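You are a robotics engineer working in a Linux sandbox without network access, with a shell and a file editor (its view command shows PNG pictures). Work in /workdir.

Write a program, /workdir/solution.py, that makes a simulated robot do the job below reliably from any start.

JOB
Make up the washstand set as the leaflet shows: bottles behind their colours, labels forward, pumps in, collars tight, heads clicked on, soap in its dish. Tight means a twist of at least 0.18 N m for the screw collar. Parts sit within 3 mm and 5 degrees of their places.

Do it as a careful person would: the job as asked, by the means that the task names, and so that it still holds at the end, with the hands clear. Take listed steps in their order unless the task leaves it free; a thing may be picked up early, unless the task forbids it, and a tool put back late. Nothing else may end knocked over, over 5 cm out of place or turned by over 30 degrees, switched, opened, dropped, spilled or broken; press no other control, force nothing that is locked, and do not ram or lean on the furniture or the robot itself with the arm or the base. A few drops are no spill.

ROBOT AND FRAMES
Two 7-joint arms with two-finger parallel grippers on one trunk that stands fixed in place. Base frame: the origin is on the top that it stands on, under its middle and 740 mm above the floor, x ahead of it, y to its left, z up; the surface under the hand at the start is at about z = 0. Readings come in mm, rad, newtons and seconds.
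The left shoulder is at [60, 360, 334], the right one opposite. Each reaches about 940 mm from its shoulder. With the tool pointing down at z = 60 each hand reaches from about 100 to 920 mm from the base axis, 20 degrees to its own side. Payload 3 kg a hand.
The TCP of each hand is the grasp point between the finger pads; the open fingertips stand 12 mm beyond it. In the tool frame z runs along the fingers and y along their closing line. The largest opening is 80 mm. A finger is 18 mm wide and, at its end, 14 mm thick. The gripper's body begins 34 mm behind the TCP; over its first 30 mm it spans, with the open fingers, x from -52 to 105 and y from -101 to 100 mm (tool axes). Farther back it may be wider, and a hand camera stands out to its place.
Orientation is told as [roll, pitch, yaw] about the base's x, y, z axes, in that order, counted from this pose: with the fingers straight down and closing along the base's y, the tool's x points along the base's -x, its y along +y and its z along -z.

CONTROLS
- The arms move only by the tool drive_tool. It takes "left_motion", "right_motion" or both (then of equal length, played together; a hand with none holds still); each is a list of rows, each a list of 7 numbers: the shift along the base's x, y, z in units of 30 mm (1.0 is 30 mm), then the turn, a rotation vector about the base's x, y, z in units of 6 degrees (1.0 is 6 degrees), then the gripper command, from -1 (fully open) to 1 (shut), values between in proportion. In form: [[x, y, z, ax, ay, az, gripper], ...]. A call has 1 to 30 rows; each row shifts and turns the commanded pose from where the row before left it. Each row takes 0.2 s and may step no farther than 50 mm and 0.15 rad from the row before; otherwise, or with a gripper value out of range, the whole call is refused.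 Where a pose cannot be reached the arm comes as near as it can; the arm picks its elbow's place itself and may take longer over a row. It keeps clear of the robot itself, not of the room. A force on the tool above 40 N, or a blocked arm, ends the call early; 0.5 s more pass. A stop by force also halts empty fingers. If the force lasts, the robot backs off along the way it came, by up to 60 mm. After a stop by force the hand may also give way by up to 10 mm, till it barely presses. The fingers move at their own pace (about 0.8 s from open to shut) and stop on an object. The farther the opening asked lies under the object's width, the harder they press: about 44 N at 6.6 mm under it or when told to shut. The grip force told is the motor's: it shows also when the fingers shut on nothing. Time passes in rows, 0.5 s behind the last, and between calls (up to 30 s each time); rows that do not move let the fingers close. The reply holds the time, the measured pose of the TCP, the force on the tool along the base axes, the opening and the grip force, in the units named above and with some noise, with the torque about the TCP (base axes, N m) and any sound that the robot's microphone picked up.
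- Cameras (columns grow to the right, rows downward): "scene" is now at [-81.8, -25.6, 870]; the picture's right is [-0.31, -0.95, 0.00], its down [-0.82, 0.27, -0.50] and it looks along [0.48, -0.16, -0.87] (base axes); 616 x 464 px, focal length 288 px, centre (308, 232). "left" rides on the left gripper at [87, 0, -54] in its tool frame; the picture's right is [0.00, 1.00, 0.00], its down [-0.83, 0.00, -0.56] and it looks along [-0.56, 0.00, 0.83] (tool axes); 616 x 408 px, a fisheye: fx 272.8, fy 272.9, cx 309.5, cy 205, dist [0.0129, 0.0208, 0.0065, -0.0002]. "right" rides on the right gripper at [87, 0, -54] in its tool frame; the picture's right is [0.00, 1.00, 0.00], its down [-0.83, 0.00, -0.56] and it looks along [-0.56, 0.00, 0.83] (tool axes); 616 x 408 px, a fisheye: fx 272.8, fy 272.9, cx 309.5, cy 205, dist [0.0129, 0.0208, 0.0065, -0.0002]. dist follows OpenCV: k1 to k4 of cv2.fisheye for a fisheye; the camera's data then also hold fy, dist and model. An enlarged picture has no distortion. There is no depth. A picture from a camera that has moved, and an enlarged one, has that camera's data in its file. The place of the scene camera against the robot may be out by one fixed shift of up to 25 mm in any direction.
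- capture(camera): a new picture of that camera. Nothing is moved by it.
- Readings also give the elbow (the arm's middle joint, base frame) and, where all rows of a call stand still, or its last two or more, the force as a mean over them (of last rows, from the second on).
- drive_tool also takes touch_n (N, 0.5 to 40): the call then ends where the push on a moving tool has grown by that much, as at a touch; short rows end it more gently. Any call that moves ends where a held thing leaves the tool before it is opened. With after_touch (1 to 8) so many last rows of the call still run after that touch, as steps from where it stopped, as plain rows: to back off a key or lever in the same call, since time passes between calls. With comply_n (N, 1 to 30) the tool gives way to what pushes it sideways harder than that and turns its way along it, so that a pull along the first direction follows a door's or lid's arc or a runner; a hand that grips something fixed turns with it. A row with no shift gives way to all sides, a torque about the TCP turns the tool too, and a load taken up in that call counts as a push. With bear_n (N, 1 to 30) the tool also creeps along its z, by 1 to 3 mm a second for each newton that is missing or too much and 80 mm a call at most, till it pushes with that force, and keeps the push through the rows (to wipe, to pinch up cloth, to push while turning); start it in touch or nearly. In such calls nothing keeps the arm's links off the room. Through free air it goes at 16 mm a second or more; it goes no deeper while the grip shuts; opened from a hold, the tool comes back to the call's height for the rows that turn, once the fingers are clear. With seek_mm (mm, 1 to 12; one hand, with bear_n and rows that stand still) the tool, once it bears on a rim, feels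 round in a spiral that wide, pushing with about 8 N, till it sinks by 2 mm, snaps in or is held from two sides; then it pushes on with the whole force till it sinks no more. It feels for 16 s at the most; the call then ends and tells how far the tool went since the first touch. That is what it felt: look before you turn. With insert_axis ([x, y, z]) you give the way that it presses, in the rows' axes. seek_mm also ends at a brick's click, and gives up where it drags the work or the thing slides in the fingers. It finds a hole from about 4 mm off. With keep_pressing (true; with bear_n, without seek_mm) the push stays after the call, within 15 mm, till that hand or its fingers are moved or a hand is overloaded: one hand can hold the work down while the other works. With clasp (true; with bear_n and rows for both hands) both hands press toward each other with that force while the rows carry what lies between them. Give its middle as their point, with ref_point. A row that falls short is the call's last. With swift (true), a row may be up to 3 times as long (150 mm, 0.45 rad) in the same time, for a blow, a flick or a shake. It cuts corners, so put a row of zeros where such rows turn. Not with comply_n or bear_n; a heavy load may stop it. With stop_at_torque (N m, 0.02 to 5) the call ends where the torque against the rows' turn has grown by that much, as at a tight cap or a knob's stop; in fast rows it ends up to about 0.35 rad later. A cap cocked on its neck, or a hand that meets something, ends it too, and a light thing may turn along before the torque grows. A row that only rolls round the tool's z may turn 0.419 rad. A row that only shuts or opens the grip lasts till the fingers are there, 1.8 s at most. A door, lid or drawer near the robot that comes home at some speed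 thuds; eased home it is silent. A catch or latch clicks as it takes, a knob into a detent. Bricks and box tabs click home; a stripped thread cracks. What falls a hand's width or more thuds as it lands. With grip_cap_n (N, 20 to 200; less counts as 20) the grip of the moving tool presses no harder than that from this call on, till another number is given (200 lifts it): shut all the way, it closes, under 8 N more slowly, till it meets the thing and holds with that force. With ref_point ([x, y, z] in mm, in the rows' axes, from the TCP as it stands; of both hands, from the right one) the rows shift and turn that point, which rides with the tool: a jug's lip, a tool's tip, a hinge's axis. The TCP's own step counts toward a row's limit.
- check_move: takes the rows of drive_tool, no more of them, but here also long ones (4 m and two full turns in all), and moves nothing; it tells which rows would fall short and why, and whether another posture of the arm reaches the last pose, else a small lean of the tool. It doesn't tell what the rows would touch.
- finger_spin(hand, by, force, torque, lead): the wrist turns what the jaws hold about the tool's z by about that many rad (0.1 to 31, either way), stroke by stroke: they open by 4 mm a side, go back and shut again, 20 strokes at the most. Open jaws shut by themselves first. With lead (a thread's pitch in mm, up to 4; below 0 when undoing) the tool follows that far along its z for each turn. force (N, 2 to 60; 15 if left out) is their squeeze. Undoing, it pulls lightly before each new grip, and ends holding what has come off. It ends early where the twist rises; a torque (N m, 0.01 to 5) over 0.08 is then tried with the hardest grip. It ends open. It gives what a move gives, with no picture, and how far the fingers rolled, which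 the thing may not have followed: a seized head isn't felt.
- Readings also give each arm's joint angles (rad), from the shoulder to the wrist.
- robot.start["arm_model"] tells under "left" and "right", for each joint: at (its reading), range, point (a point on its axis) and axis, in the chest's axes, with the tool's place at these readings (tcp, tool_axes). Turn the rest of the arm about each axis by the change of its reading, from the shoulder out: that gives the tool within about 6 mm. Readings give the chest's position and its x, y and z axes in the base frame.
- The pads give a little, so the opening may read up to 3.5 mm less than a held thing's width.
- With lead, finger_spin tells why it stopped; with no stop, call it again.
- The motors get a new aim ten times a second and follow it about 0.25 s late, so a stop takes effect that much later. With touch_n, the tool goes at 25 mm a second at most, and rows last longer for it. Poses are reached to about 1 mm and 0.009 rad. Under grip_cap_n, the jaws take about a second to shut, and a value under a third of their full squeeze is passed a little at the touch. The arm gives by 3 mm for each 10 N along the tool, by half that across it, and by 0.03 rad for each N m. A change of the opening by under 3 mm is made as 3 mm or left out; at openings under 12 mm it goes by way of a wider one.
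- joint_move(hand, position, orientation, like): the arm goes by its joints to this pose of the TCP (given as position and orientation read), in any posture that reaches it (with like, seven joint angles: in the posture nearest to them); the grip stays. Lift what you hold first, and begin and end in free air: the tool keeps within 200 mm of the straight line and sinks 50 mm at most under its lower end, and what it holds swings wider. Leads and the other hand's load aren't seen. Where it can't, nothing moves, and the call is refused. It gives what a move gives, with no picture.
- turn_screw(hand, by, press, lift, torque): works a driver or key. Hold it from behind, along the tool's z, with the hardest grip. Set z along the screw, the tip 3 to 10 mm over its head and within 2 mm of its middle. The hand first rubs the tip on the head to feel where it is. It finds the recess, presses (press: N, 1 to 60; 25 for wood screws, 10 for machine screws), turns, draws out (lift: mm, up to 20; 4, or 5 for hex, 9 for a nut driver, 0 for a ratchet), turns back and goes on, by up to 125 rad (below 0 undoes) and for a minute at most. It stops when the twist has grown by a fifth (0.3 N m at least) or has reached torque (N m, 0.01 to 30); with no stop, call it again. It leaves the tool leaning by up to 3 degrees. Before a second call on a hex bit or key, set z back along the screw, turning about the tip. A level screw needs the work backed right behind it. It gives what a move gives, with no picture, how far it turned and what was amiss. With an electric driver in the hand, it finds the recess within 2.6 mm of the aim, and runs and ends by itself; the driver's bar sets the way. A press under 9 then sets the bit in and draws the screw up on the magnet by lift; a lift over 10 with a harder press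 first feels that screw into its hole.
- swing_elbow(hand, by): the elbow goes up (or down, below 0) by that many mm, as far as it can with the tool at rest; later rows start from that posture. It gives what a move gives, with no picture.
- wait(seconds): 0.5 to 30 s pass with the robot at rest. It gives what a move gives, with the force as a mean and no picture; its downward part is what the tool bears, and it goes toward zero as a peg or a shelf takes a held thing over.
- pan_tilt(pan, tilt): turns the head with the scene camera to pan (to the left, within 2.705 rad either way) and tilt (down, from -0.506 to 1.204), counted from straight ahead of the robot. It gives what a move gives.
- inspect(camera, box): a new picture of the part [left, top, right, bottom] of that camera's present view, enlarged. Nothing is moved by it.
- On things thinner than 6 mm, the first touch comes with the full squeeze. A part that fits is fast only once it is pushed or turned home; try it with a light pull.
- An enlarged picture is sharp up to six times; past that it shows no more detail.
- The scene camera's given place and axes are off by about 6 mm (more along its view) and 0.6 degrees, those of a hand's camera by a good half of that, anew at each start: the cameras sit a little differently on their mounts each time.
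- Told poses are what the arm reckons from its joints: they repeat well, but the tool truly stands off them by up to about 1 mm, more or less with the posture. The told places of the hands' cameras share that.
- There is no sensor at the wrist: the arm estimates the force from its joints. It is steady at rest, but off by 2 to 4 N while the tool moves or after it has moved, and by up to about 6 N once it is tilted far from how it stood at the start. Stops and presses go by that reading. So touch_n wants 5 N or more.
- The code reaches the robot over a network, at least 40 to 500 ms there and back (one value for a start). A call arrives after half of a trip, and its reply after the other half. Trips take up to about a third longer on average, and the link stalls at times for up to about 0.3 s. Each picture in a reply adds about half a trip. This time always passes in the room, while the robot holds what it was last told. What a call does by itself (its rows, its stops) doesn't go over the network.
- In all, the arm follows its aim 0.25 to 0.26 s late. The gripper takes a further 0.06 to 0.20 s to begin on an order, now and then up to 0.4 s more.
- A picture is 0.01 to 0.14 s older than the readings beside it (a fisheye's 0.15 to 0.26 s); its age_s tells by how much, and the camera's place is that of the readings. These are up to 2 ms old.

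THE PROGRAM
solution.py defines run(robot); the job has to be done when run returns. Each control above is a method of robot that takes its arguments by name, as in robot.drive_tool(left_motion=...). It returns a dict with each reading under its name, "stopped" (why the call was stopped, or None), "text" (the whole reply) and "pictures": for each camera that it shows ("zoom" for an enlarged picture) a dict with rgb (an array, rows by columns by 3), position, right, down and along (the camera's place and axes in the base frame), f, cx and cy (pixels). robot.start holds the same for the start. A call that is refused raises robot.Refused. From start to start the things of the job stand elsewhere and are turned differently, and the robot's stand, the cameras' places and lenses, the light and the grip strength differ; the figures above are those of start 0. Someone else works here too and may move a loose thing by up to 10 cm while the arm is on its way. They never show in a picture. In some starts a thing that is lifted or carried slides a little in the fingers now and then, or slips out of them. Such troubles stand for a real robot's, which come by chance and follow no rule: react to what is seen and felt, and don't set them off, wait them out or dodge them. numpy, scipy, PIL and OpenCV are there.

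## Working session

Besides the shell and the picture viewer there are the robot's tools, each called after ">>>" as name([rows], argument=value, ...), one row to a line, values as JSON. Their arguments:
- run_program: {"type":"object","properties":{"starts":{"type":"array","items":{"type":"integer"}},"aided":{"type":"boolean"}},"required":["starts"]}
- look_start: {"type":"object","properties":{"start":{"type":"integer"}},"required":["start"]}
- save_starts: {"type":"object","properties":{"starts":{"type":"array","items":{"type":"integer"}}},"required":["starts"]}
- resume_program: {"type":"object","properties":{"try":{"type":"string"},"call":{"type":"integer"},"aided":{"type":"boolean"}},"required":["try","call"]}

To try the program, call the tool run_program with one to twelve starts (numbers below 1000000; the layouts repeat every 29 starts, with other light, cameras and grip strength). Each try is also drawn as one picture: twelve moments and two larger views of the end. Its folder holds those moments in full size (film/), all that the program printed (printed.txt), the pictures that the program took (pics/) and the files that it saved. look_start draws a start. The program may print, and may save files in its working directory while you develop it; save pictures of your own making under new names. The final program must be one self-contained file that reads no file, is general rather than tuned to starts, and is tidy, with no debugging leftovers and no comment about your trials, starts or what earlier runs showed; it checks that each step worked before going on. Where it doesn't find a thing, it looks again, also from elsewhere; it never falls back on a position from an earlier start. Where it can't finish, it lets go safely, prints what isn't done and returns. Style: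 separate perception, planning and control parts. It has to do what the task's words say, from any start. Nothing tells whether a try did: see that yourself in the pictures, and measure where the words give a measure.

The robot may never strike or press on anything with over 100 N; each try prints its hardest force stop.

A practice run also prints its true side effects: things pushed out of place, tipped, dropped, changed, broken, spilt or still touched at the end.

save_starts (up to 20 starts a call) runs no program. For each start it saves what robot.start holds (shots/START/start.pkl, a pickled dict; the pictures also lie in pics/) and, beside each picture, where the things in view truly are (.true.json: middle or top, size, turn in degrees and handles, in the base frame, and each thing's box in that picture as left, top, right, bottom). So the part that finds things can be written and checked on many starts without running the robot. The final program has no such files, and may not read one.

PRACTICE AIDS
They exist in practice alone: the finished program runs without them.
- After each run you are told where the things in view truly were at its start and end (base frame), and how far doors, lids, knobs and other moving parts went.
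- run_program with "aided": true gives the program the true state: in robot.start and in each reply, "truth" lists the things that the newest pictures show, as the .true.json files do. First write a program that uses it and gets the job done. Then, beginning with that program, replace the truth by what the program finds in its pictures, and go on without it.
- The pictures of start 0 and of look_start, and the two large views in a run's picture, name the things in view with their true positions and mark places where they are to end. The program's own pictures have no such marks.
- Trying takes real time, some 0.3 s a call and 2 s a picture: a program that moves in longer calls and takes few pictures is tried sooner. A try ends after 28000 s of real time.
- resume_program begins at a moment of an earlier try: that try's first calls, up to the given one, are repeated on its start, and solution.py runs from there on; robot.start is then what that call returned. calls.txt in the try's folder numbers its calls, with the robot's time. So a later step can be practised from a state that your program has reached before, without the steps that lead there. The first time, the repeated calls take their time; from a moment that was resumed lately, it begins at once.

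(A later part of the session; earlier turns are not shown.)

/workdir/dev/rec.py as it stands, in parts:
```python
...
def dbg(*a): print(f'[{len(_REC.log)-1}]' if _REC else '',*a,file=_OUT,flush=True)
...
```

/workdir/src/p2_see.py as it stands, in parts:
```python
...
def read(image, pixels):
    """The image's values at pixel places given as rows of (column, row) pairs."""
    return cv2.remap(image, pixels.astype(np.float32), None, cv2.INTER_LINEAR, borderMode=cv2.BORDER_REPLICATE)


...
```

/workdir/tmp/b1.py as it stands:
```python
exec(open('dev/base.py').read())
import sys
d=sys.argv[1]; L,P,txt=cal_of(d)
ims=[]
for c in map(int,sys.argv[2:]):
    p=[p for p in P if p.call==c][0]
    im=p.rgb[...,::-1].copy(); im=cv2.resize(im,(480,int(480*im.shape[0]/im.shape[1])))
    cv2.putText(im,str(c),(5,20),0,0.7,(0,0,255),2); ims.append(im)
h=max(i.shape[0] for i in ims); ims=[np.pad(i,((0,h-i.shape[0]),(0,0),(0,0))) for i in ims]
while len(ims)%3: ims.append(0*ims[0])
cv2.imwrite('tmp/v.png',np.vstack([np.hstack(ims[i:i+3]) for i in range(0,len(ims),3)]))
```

View /workdir/tmp/v.png

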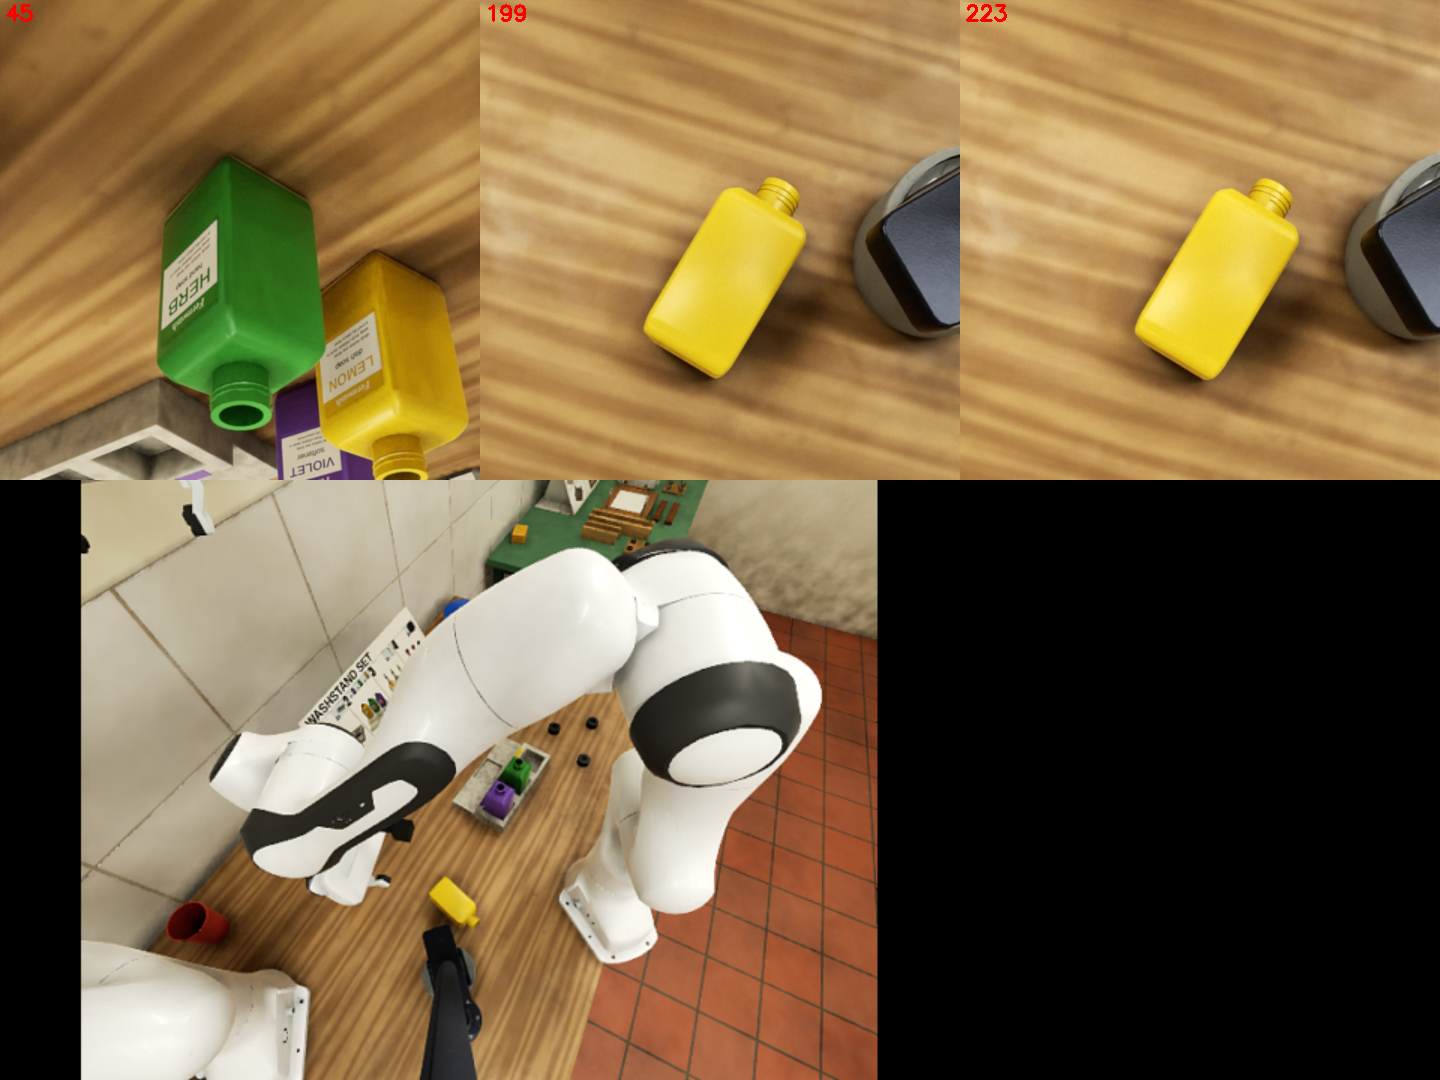

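```bash
cd /workdir; grep -n "held pump\|take pump\|== pump\|aside" runs/027_start15/dbg.txt | head -12 | cut -c1-200; grep -h "held pump" runs/02[17]_*/dbg.txt | awk '{print $5,$7,$9}' | sort -n | awk 'NR%3==1' | tr '\n' ';'; python3 tmp/b1.py runs/027_start15 143 $(grep "held pump" runs/027_start15/dbg.txt | sed -n 2,3p | sed 's/^\[\([0-9]*\)\].*/\1/')
```

```text
53:[130] == pump cost 5.1 lean 30 t 206.5  
54:[133] take pump score 0.9 sharp 1.0 seen 0.41 moved 1.5 |err [-0.4 -0.7 -0.5] tilt 0.0/0
56:[143] held pump score 0.37 sharp 0.78 seen 0.83 slip [-0.82  0.04 -0.45] 2.5 |err [-2.6 -1.6 -0.4] tilt 2.5/0
58:[148] held pump score 0.69 sharp 0.93 seen 0.82 slip [ 0.13 -0.12 -1.02] 0.3 |err [-1.2  0.6 -0.7] tilt 0.4/0
59:[149] aside pump [ 388.78 -601.6   124.  ] 0
65:[170] == pump cost 5.1 lean 30 t 270.6  
66:[174] take pump score 0.9 sharp 1.0 seen 0.41 moved 0.8 |err [-1.1 -0.3 -0.7] tilt 0.0/0
68:[183] held pump score 0.37 sharp 0.8 seen 0.82 slip [-1.32 -0.27 -1.23] 4.2 |err [-3.3 -2.  -0.1] tilt 4.1/0
70:[188] held pump score 0.68 sharp 0.96 seen 0.84 slip [ 0.2  -0.54 -1.51] 1.2 |err [-0.7  0.5 -0.9] tilt 1.1/0
71:[189] aside pump [ 388.78 -601.6   124.  ] 0
77:[214] == pump cost 5.1 lean 30 t 345.1  
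78:[217] take pump score 0.9 sharp 0.98 seen 0.49 moved 1.0 |err [-0.7 -0.4 -0.5] tilt 0.0/0
0.32 0.64 0.9;0.36 0.77 0.84;0.37 0.74 0.82;0.37 0.8 0.82;0.58 0.84 0.75;0.61 0.88 0.75;0.64 0.93 0.82;0.66 0.96 0.81;0.68 0.96 0.84;0.69 0.93 0.82;0.7 0.86 0.73;0.72 0.82 0.75;0.75 0.98 0.67;0.81 0.97 0.69;0.85 0.96 0.72;0.9 0.95 0.77;0.93 0.96 0.74;0.94 0.95 0.74;
```

View /workdir/tmp/v.png

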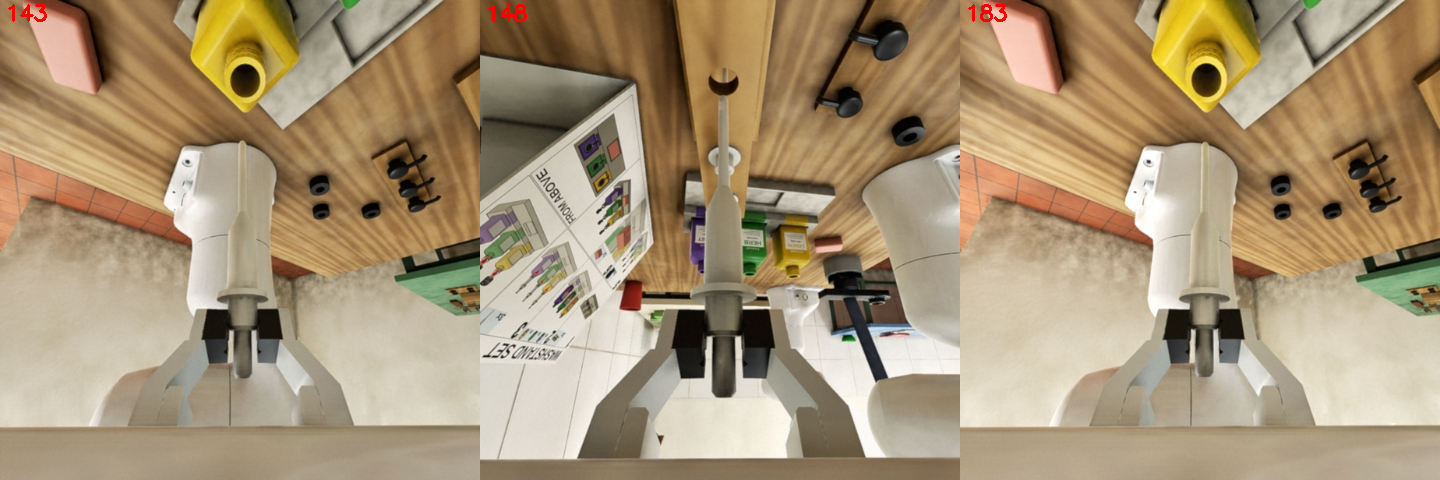

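```bash
cd /workdir; grep -l "left the tool" runs/*/dbg.txt runs/*/printed.txt 2>/dev/null | tr '\n' ' '; echo; python3 - <<'E'
import re,glob,collections
import numpy as np
seen=collections.defaultdict(list); sc=collections.defaultdict(list)
for f in sorted(glob.glob('runs/*/dbg.txt')):
    t=open(f).read(); n=0; ev=[]
    for m in re.finditer(r'held (.*?) score (\S+) sharp (\S+) seen (\S+) slip \[(.*?)\] (\S+) \|err \[(.*?)\].*?tilt (\S+)/(\S+)',t):
        n+=1; s=np.array(m[5].split(),float); e=np.array(m[7].split(),float)
        if abs(s[2])>4 or float(m[6])>5: ev.append((m[1],round(float(s[2])),float(m[6])))
        if f>'runs/016': sc[m[1].split()[-1]].append((float(m[2]),float(m[3]),round(float(np.linalg.norm(e[:2])),1),round(abs(float(m[8])-float(m[9])),1)))
    if n>3: print(f[5:-8],n,ev)
for k,v in sc.items(): print(k,len(v),sorted(set(v))[:14])
E
```

```text
runs/027_start5/dbg.txt runs/027_start5/printed.txt 
016_start0 21 []
016_start13 8 []
016_start6 12 []
021_start0 13 []
021_start12 15 []
021_start13 17 [('collar', -1, 6.2)]
021_start6 13 []
027_start11 14 []
027_start12 16 []
027_start13 11 [('collar', -1, 5.7)]
027_start15 28 [('yellow bottle', 6, 19.0), ('pump', -8, 1.0)]
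027_start18 14 []
027_start3 13 []
027_start5 4 [('purple bottle', -12, 0.5)]
027_start7 13 []
bottle 50 [(0.77, 0.85, 1.3, 0.2), (0.78, 0.88, 2.0, 0.3), (0.79, 0.82, 1.1, 0.8), (0.79, 0.85, 0.1, 0.9), (0.79, 0.85, 1.3, 1.2), (0.79, 0.91, 2.0, 0.6), (0.79, 0.92, 1.3, 0.8), (0.79, 0.95, 1.6, 0.1), (0.8, 0.93, 1.7, 0.6), (0.81, 0.87, 1.6, 1.5), (0.81, 0.88, 0.7, 0.3), (0.81, 0.88, 0.9, 0.6), (0.81, 0.88, 1.1, 1.2), (0.81, 0.9, 2.1, 0.6)]
pump 63 [(0.32, 0.64, 1.3, 0.8), (0.35, 0.77, 3.2, 3.6), (0.36, 0.74, 0.6, 0.6), (0.36, 0.77, 3.3, 3.5), (0.36, 0.78, 3.9, 3.5), (0.37, 0.73, 0.8, 0.2), (0.37, 0.74, 1.0, 0.4), (0.37, 0.76, 0.1, 0.5), (0.37, 0.78, 3.1, 2.5), (0.37, 0.8, 3.9, 4.1), (0.38, 0.8, 2.3, 2.9), (0.39, 0.78, 0.6, 0.4), (0.58, 0.84, 0.7, 1.4), (0.59, 0.88, 0.3, 0.3)]
collar 44 [(0.78, 1.0, 2.4, 0.3), (0.79, 1.0, 1.4, 0.4), (0.81, 0.96, 1.8, 0.5), (0.81, 0.98, 0.9, 0.3), (0.82, 0.95, 0.6, 0.6), (0.82, 1.0, 1.5, 0.5), (0.83, 0.95, 1.4, 0.3), (0.83, 0.98, 1.6, 0.4), (0.85, 0.97, 0.2, 0.7), (0.85, 0.99, 1.9, 0.5), (0.85, 0.99, 2.0, 0.3), (0.86, 0.98, 2.3, 0.3), (0.86, 0.99, 0.9, 0.3), (0.87, 0.96, 0.1, 0.3)]
head 43 [(0.71, 0.93, 0.4, 0.9), (0.75, 0.97, 1.6, 3.4), (0.79, 1.0, 0.9, 0.6), (0.83, 1.0, 0.4, 0.6), (0.89, 0.96, 1.8, 0.4), (0.89, 1.0, 1.6, 0.9), (0.9, 0.95, 2.1, 0.2), (0.9, 0.99, 1.7, 0.2), (0.9, 1.0, 0.4, 0.8), (0.91, 0.99, 0.6, 0.7), (0.91, 0.99, 2.0, 1.7), (0.92, 0.95, 2.3, 1.9), (0.92, 0.99, 1.7, 1.3), (0.92, 1.0, 0.4, 0.7)]
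soap 12 [(0.85, 0.88, 0.6, 3.6), (0.96, 0.97, 0.6, 0.7), (0.97, 0.99, 0.8, 0.9), (0.97, 1.0, 1.0, 0.8), (0.98, 0.99, 1.3, 0.7), (0.98, 1.0, 1.2, 0.4), (0.98, 1.0, 1.2, 0.7), (0.99, 0.98, 0.7, 0.9), (0.99, 0.99, 2.1, 0.4), (0.99, 1.0, 1.5, 0.3), (1.0, 1.0, 0.6, 0.0), (1.0, 1.0, 0.9, 0.3)]
```

```bash
cd /workdir; grep -h "PUSH\|check head" runs/027_start{7,3,11}/dbg.txt | cut -c1-175 | head -30; grep -h "touch at" runs/027_*/dbg.txt runs/021_*/dbg.txt | awk '{printf "%s ",$4}'; sed -n 60,193p src/p1_shapes.py | grep -n "def \|class " 
```

```text
[429] PUSH SNAP cmd [ -0.9   0.1 -12. ] moved [ 0.4  0.3 -6.9] F [-1.6, -2.7, 11.7] head z 161.0 tilt 3 lean 23
[433] check head score 0.91 sharp 0.98 seen 1.0 shift [-0.98  1.32  0.17] tilt 2.4 spin 1.2 |err [-0.5 -1.8 -0.1] yaw 0.8 tilt 2.4/3
[460] PUSH SNAP cmd [ -2.8  -2.1 -22. ] moved [ 0.4  0.  -8.7] F [-1.4, 0.3, 31.2] head z 160.0 tilt 1 lean 1
[464] check head score 0.9 sharp 0.98 seen 1.0 shift [ 0.01  0.03 -0.09] tilt 1.0 spin -0.1 |err [ 0.3 -2.1  0.2] yaw 0.4 tilt 1.0/1
[484] PUSH SNAP cmd [ -1.7  -1.  -12. ] moved [ 0.  -0.1 -4.6] F [0.1, -0.1, 11.0] head z 160.0 tilt 1 lean 0
[488] check head score 0.91 sharp 0.97 seen 1.0 shift [0.33 0.44 0.23] tilt 0.4 spin -0.0 |err [-0.1 -2.3  0.1] yaw 0.5 tilt 0.4/0
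[513] check head score 0.77 sharp 0.96 seen 1.0 shift [-0.15  0.94 -0.18] tilt 0.2 spin -0.3 |err [-0.2 -1.3 -0.1] yaw 0.2 tilt 0.2/0
[515] check head score 0.8 sharp 0.95 seen 1.0 shift [-0.19  0.45 -0.24] tilt 0.9 spin -0.3 |err [ 0.1 -1.5 -0.1] yaw 0.1 tilt 0.9/1
[517] check head score 0.77 sharp 0.94 seen 1.0 shift [-0.71  1.03 -0.24] tilt 1.6 spin -1.0 |err [-0.2 -0.6 -0.5] yaw -0.2 tilt 1.6/1
[498] PUSH SNAP cmd [ -0.6  -1.4 -10. ] moved [ 0.   0.3 -5.1] F [-2.4, -2.6, 14.8] head z 159.0 tilt 0 lean 27
[502] check head score 0.82 sharp 0.94 seen 1.0 shift [-0.64 -0.86 -0.25] tilt 0.1 spin 0.4 |err [ 0.9 -0.8  0.6] yaw -0.1 tilt 0.1/0
[522] PUSH SNAP cmd [ -1.3  -1.7 -10. ] moved [ 0.   0.5 -4.3] F [0.3, 0.1, 16.1] head z 160.0 tilt 0 lean 20
[526] check head score 0.85 sharp 0.97 seen 1.0 shift [-0.83 -0.44  0.46] tilt 1.7 spin 0.2 |err [ 1.6 -1.1 -0.1] yaw -0.3 tilt 1.7/0
[547] PUSH SNAP cmd [ -0.9   0.3 -12. ] moved [ 0.5  0.4 -5.8] F [-0.4, -0.9, 16.2] head z 159.0 tilt 0 lean 0
[551] check head score 0.89 sharp 0.98 seen 1.0 shift [-0.46  0.25 -0.19] tilt 0.3 spin -1.4 |err [2.  0.2 0.2] yaw 0.1 tilt 0.3/0
[579] check head score 0.68 sharp 0.95 seen 1.0 shift [ 0.17  0.07 -0.14] tilt 0.6 spin 0.3 |err [ 2.1  0.4 -0. ] yaw 0.4 tilt 0.6/0
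[581] check head score 0.73 sharp 0.78 seen 1.0 shift [-0.27  1.87  0.  ] tilt 2.3 spin -1.2 |err [ 1.7  0.8 -0.2] yaw -1.5 tilt 2.3/0
[583] check head score 0.79 sharp 0.94 seen 1.0 shift [-0.05  0.21 -0.2 ] tilt 0.2 spin -0.1 |err [ 0.9 -0.6  0.4] yaw -0.2 tilt 0.2/0
[441] PUSH SNAP cmd [ -2.   -1.5 -14. ] moved [ 0.1  0.4 -7. ] F [2.1, 0.2, 14.1] head z 160.0 tilt 1 lean 1
[445] check head score 0.9 sharp 0.98 seen 1.0 shift [-0.63  0.7  -0.01] tilt 0.5 spin 0.1 |err [-0.4 -0.4 -0.5] yaw -0.2 tilt 0.5/1
[465] PUSH SNAP cmd [ -0.9  -0.5 -12. ] moved [ 0.4  0.3 -5.8] F [0.5, -0.2, 14.4] head z 159.0 tilt 1 lean 1
[469] check head score 0.9 sharp 0.99 seen 1.0 shift [-0.06  0.36 -0.56] tilt 0.4 spin 0.2 |err [-1.  -0.6 -0.3] yaw -0.1 tilt 0.4/0
[489] PUSH SNAP cmd [ -1.3  -0.2 -12. ] moved [ 0.4 -0.1 -5.1] F [0.6, 0.2, 13.0] head z 159.0 tilt 1 lean 1
[493] check head score 0.92 sharp 0.98 seen 1.0 shift [ 0.31  0.52 -0.4 ] tilt 0.3 spin -0.1 |err [-0.7 -0.2 -0.3] yaw 0.6 tilt 0.3/0
[527] check head score 0.84 sharp 0.94 seen 1.0 shift [-0.03  1.75 -0.71] tilt 1.2 spin 0.1 |err [-0.8  1.4 -0.9] yaw 0.7 tilt 1.2/0
[529] check head score 0.82 sharp 0.95 seen 1.0 shift [-0.76  1.95 -0.79] tilt 1.7 spin -0.1 |err [-1.5  1.1 -0.8] yaw -0.2 tilt 1.7/0
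[531] check head score 0.83 sharp 0.93 seen 1.0 shift [-0.47  1.62 -0.79] tilt 1.7 spin 0.0 |err [-0.8  1.  -1.1] yaw -0.2 tilt 1.7/0
0.2 -0.0 0.4 0.5 0.2 0.2 4.0 -0.7 5.8 7.6 5.0 5.2 0.9 0.5 -0.0 0.6 0.5 0.1 -0.5 5.9 -1.3 -0.7 11.1 11.0 11.3 10.8 11.0 11.0 7.4 7.4 5.3 -0.3 1.0 -0.0 0.8 -0.6 0.2 -1.0 6.9 -1.4 6.7 1.0 1.2 1.0 1.0 0.7 1.5 -2.0 -0.3 -0.5 3.9 -0.3 -0.6 7.0 7.9 8.2 0.4 0.4 -0.4 1.4 0.3 0.4 -0.1 5.0 2.4 -1.2 4.6 4.7 6.1 -0.1 0.2 1.7 0.8 0.5 0.6 -0.3 -2.3 -1.2 4.0 -1.0 4.7 11.0 6.9 6.6 5.0 -0.5 -0.4 0.3 0.5 -0.3 -1.9 -1.8 -0.1 -1.3 -0.1 5.6 7.3 5.5 0.6 1.1 0.1 0.3 0.3 0.1 -0.8 5.3 -0.9 -0.3 6.0 6.7 7.7 -0.4 0.5 -0.4 0.1 -0.2 0.4 -0.1 4.3 -1.3 5.9 7.2 6.3 6.4 0.2 0.7 1.4 0.4 -0.2 -0.6 -1.4 6.2 -1.3 -1.5 6.9 4.9 11.3 11.3 7.1 -0.2 2:def tool_rotation(heading, lean):
7:def inverse(pose):
11:def place(pose, points):
15:def shifted(pose, offset):
19:def raised(pose, height):
23:def spun(pose, centre, angle):
28:def wrap(angle, period=2 * np.pi):
32:def unit(vectors):
36:def yaw_of(pose):
40:def tilt_of(pose):
44:def rotation_vector(rotation):
48:def from_rotation_vector(vector):
52:def angle_between(a, b):
56:def box(x, y, z):
61:def box_corners(extent):
65:def box_skin(extent, step):
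72:def sheet(corner, across, along, step):
78:def ring(radius, z, count=36):
83:def lathe(*profile):
88:def rounded_box(half_x, half_y, bottom, top, radius):
96:def tube(start, end, radius):
103:def loop(points):
109:def rectangle(x, y, half_x, half_y, z):
115:class Shape:
122:    def __post_init__(self):
131:    def resting(self, down):
```

```bash
cd /workdir; cat dev/truth.py | head -5; cat dev/build.py; cat dev/stub.py; sed -n 150,193p src/p1_shapes.py; grep -n "def tool_rotation" -A4 src/p1_shapes.py; grep -n "def spun" -A4 src/p1_shapes.py
```

```text
def true_of(part,pose,truth):
    key={'pump':'insert','head':'pump head'}.get(part.name,part.name.replace(' bottle',' pump bottle'))
    ts=[t for t in truth or [] if key in t['name']]; m=place(pose,part.shape.middle)
    return min(ts,key=lambda t:np.linalg.norm(np.array(t['centre'])-m)) if ts else None
def vs_truth(part,pose):
"""build.py [final | extra files...]: joins the parts into solution.py"""
import sys,glob,re
parts=sorted(glob.glob('src/p*.py'),key=lambda f:f.split('/')[1].split('_')[0])
text=''.join(open(f).read() for f in parts)
if sys.argv[1:]==['final']:
    text=''.join(l for l in text.splitlines(True) if not l.lstrip().startswith("dbg"))
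else:
    text+=''.join('\n\n'+open(f).read() for f in sys.argv[1:])+open('dev/rec.py').read()
compile(text,'solution.py','exec'); open('solution.py','w').write(text); print(len(text.splitlines()),'lines')
"""the job's planning on true layouts, with no pictures and no physics"""
exec(open('dev/base.py').read())
import traceback
V=os.environ.get('V'); notes=[]
def dbg(*a):
    if V: print(*a)
    if a[0] in('aside','TROUBLE'): notes.append(' '.join(map(str,a)))
    if a[0]=='==' and a[3]>14: notes.append(f'{a[1]} c{a[3]:.0f} l{a[5]} {a[8][:1]}{a[9][:1]}')
dbg_scene=dbg_stroke=dbg_push=lambda *a:None
vs_truth=lambda *a:''
class View:
    def __init__(s,arm): s.eye=place(arm.tool,CAMERA_IN_TOOL[:3,3])
class FakeArm(Arm):
    def __init__(s): s.q=postures(survey_poses(0)[3][None])[0][0]; s.T=s.aim=arm_frames(s.q[None])[0][0]; s.opening=s.w=80; s.reading={'t':0,'text':'snap','right_grip_force':0}; s.next_width=32; s.snaps=0
    tool=property(lambda s:s.T); joints=property(lambda s:s.q); width=property(lambda s:s.w)
    def trace(s,poses,step=35,**o):
        q,st=postures(poses[-1][None])
        if np.isinf(st[0]): notes.append(f'unreach {traceback.extract_stack()[-3].name} {poses[-1][:3,3].round()}')
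        else: s.q=q[0]
        s.T=s.aim=poses[-1]; return True
    def grip(s,o,**k): s.opening=o; s.w=o or s.next_width
    def swing(s,q): s.q=q; s.T=s.aim=arm_frames(q[None])[0][0]
    def zoom(s,*a): return View(s)
def fit_pose(pics,shape,col,pose,*a,**k): return Fit(pose,1,1,1)
def fit_held(p,part,*a): return Fit(part.pose,1,1,1)
def screw_down(*a,**k): return True,True
def push_home(arm): arm.snaps+=1
def label_signs(pics,b,bl):
    out=np.full(4,np.nan)
    for side in range(4):
        pts,n=side_patch(b,side)
        for p in pics:
            if unit(p.eye-pts.mean(0))@n>0.22 and blocked(p.eye,pts,bl).mean()<0.45: out[side]=float(abs(wrap(yaw_of(b.pose)+side*np.pi/2-b.turned))<0.3) if not b.seated else float(side==0)
    return out
_search=search_route
def search_route(*a):
    t0=time.time(); r=_search(*a); notes.append(f'rrt{"" if r else " FAIL"} {time.time()-t0:.0f}s'); return r
_out=way_out
def way_out(*a):
    t0=time.time(); r=_out(*a); notes.append(f'out{len(r)}/{time.time()-t0:.0f}s'); return r
class Stub(Washstand):
    def __init__(s,k):
        s.arm=FakeArm(); s.scene=Scene(); s.scene.things=true_things(layout(k%29)); s.scene.foot=s.scene.things[-2]; s.held=s.grasp=None; s.sweeps=0; s.stacks={p:[] for p in(0,1,2,'dish')}
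        s.scene.add('left hand',PARKED_HAND,make_pose((330,135,700)))
        T={t.name:t for t in s.scene.things}; s.caddy,s.stand=T['caddy'],T['stand']; rng=np.random.default_rng(k); s.colours=[str(c) for c in rng.permutation(BOTTLE_COLOURS)]
        th=s.scene.things; hull=cv2.convexHull(np.array([t.pose[:2,3] for t in th if t.colour or t.name=='leaflet'],np.float32)); P=TABLE[::4,::4].reshape(-1,2); d=cKDTree(Obstacles(s.scene).all[:,:2]).query(P)[0]
        s.scene.bare=np.array([p for p in P[d>40] if cv2.pointPolygonTest(hull,tuple(map(float,p)),False)>0]); s.first=True; s.rng=rng
    def survey(s):
        if not s.first: return
        s.first=False
        for b in s.scene.loose(BOTTLES):
            b.turned=yaw_of(b.pose); b.pose=b.pose@flat_pose(0,0,0,s.rng.integers(4)*np.pi/2); pics=[s.look_at(b.corners,35)]; s.find_label(b,pics)
            if not b.front_known or len(pics)>3: notes.append(f'label {b.name} {b.front_known} {len(pics)}')
    def take(s,plan):
        s.arm.next_width=plan.width; p0=plan.part.pose; super().take(plan)
    def put_aside(s,seat=None):
        part=s.held; y=yaw_of(part.pose); super().put_aside(seat)
        if part.kind is BOTTLES: part.turned+=yaw_of(part.pose)-s.y0
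    def fetch(s,kind,colour,seat):
        s.y0=yaw_of((s.scene.loose(kind,colour)+[s.caddy])[0].pose); return super().fetch(kind,colour,seat)
    def lower(s,rise,way=UP): s.arm.trace([shifted(s.arm.aim,-rise*way)]); return 0
    def look_at_sides(s,bottles,sides):
        try: return super().look_at_sides(bottles,sides)
        except Trouble:
            if len(bottles)==3: notes.append('no front view')
            raise
    def measure(s,p,part,goal): part.pose=goal; return 0,0,0,0
MISHAPS=4
_print=print
for k in map(int,sys.argv[1:]):
    t0=time.time(); notes.clear(); print=lambda *a,**k:(_print(*a) if V else notes.append('UNDONE') if 'Not done' in a[0] else None)
    w=Stub(k); w.make_up(); print=_print; print(k,f'{time.time()-t0:.0f}s',len(w.scene.bare),'; '.join(notes),flush=True)
    core = box(half_x - radius, half_y - radius, (bottom + radius, top - radius))
    return np.vstack([corner + radius * ball[(ball * (2 * side - 1) >= 0).all(1)]
                      for corner, side in zip(box_corners(core), CORNERS)])


def tube(start, end, radius):
    start, end = np.array(start, float), np.array(end, float)
    across = np.linalg.svd((end - start)[None])[2][1:]
    rim = ring(radius, 0, 12)[:, :2] @ across
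    return np.vstack([start + rim, end + rim])


def loop(points):
    """The edges of a closed polygon, as pairs of points."""
    points = np.asarray(points, float)
    return np.stack([points, np.roll(points, -1, 0)], 1)


def rectangle(x, y, half_x, half_y, z):
    return loop([(x - half_x, y - half_y, z), (x + half_x, y - half_y, z),
                 (x + half_x, y + half_y, z), (x - half_x, y + half_y, z)])


@dataclass
class Shape:
    """A thing's form in its own frame."""
    pieces: list                 # convex point sets whose union gives the outline
    boxes: list                  # a coarse hull, for hiding and for collisions
    creases: np.ndarray = field(default_factory=lambda: np.zeros((0, 2, 3)))
    skin: np.ndarray = None      # points for collisions; those on the boxes if left out

    def __post_init__(self):
        corners = np.vstack([box_corners(extent) for extent in self.boxes])
        self.bounds = np.array([corners.min(0), corners.max(0)])
        self.middle = self.bounds.mean(0)
        self.bulk = max(self.boxes, key=lambda extent: np.prod(extent[1] - extent[0])).mean(0)
        self.radius = np.linalg.norm(self.bounds[1] - self.middle)
        if self.skin is None:
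            self.skin = np.vstack([box_skin(extent, np.clip(self.radius / 14, 6, 24)) for extent in self.boxes])

    def resting(self, down):
        """The pose in which the shape lies on the table with this direction of its own pointing down."""
        rotation = Rotation.align_vectors([-UP], [down])[0].as_matrix()
        return make_pose(-(np.vstack(self.pieces) @ rotation[2]).min() * UP, rotation)
61:def tool_rotation(heading, lean):
62-    """The tool pointing down, camera opposite the heading, wrist leaning toward the heading."""
63-    return turn(2, heading) @ turn(1, lean) @ TOOL_DOWN
64-
65-
82:def spun(pose, centre, angle):
83-    """The pose turned about the vertical line through a point."""
84-    return make_pose(centre, turn(2, angle)) @ shifted(pose, -np.asarray(centre))
85-
86-
```

```bash
cd /workdir; grep -h -A1 "touch at" runs/027_*/dbg.txt runs/021_*/dbg.txt runs/016_*/dbg.txt | grep -B1 "check collar" | grep -v "^--" | paste - - | sed 's/\[[0-9]*\] //g; s/check collar score.*shift//; s/spin 0.0//; s/touch at//' | sort -n | awk '$1>1.5 || NR%6==0' | cut -c1-120
```

```text
 -1.3	 [-1.01  0.44 -0.91] tilt 1.6  |err [-0.9  0.5  0.7] tilt 1.6/0
 -0.7	 [-2.14 -0.23 -0.36] tilt 0.6 spin -0.0 |err [-0.   0.1  0.6] tilt 0.6/0
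 0.0	 [-0.44 -1.03  0.04] tilt 0.8 spin -0.0 |err [-0.4 -0.5  1.2] tilt 0.8/0
 2.4	 [-1.36 -0.19 -0.88] tilt 0.5  |err [1.4 0.  0.6] tilt 0.5/0
 3.8	 [0.07 0.65 3.16] tilt 5.4 spin -0.0 |err [-1.4 -0.1  0.6] tilt 5.4/9
 3.9	 [-0.11  0.33 -0.49] tilt 0.4  |err [ 0.7 -0.2  1.2] tilt 0.4/0
 3.9	 [-0.6  -0.78 -0.48] tilt 0.6 spin -0.0 |err [-0.6  0.   0.5] tilt 0.6/0
 4.0	 [ 0.19 -0.48  1.84] tilt 2.9 spin -0.0 |err [-1.   0.3 -0.5] tilt 2.9/9
 4.0	 [-0.45 -1.37 -0.31] tilt 0.6 spin -0.0 |err [-0.7 -0.4  0.7] tilt 0.6/0
 4.0	 [-0.81 -0.24  2.94] tilt 7.1 spin -0.0 |err [ 0.   0.6 -0.1] tilt 7.1/8
 4.0	 [-1.07  0.53  3.35] tilt 8.0  |err [-0.6 -0.2  1.3] tilt 8.0/9
 4.3	 [-2.18 -0.51 -0.89] tilt 2.8  |err [-1.4  0.3  0.2] tilt 2.8/0
 4.7	 [-0.49 -0.26  3.09] tilt 5.4  |err [ 1.1 -1.5  0.6] tilt 5.4/8
 5.0	 [ 0.46 -0.59 -0.53] tilt 0.5  |err [ 1.2 -0.7  1. ] tilt 0.5/0
 5.2	 [ 0.09  1.06 -0.09] tilt 1.7  |err [-0.5 -0.4  1.3] tilt 1.7/0
 5.3	 [0.54 0.1  4.12] tilt 4.2  |err [-0.4  1.1  0.3] tilt 4.2/15
 5.8	 [-2.65 -0.17  0.99] tilt 1.5 spin -0.0 |err [-2.7 -0.4 -3.3] tilt 1.5/16
 5.9	 [0.16 1.23 2.95] tilt 2.3  |err [ 0.3  2.5 -0.8] tilt 2.3/17
 6.2	 [-0.9   0.68 -0.96] tilt 1.9 spin -0.0 |err [-1.   0.6  0.5] tilt 1.9/0
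 6.7	 [ 1.64 -1.89  1.77] tilt 2.6  |err [ 0.6 -0.8 -1.8] tilt 2.6/16
 6.7	 [-4.43 -1.97  3.08] tilt 1.6  |err [-3.1 -0.3  0.3] tilt 1.6/14
 6.9	 [-0.42  0.57  2.69] tilt 2.9  |err [-2.   1.5 -1. ] tilt 2.9/15
```

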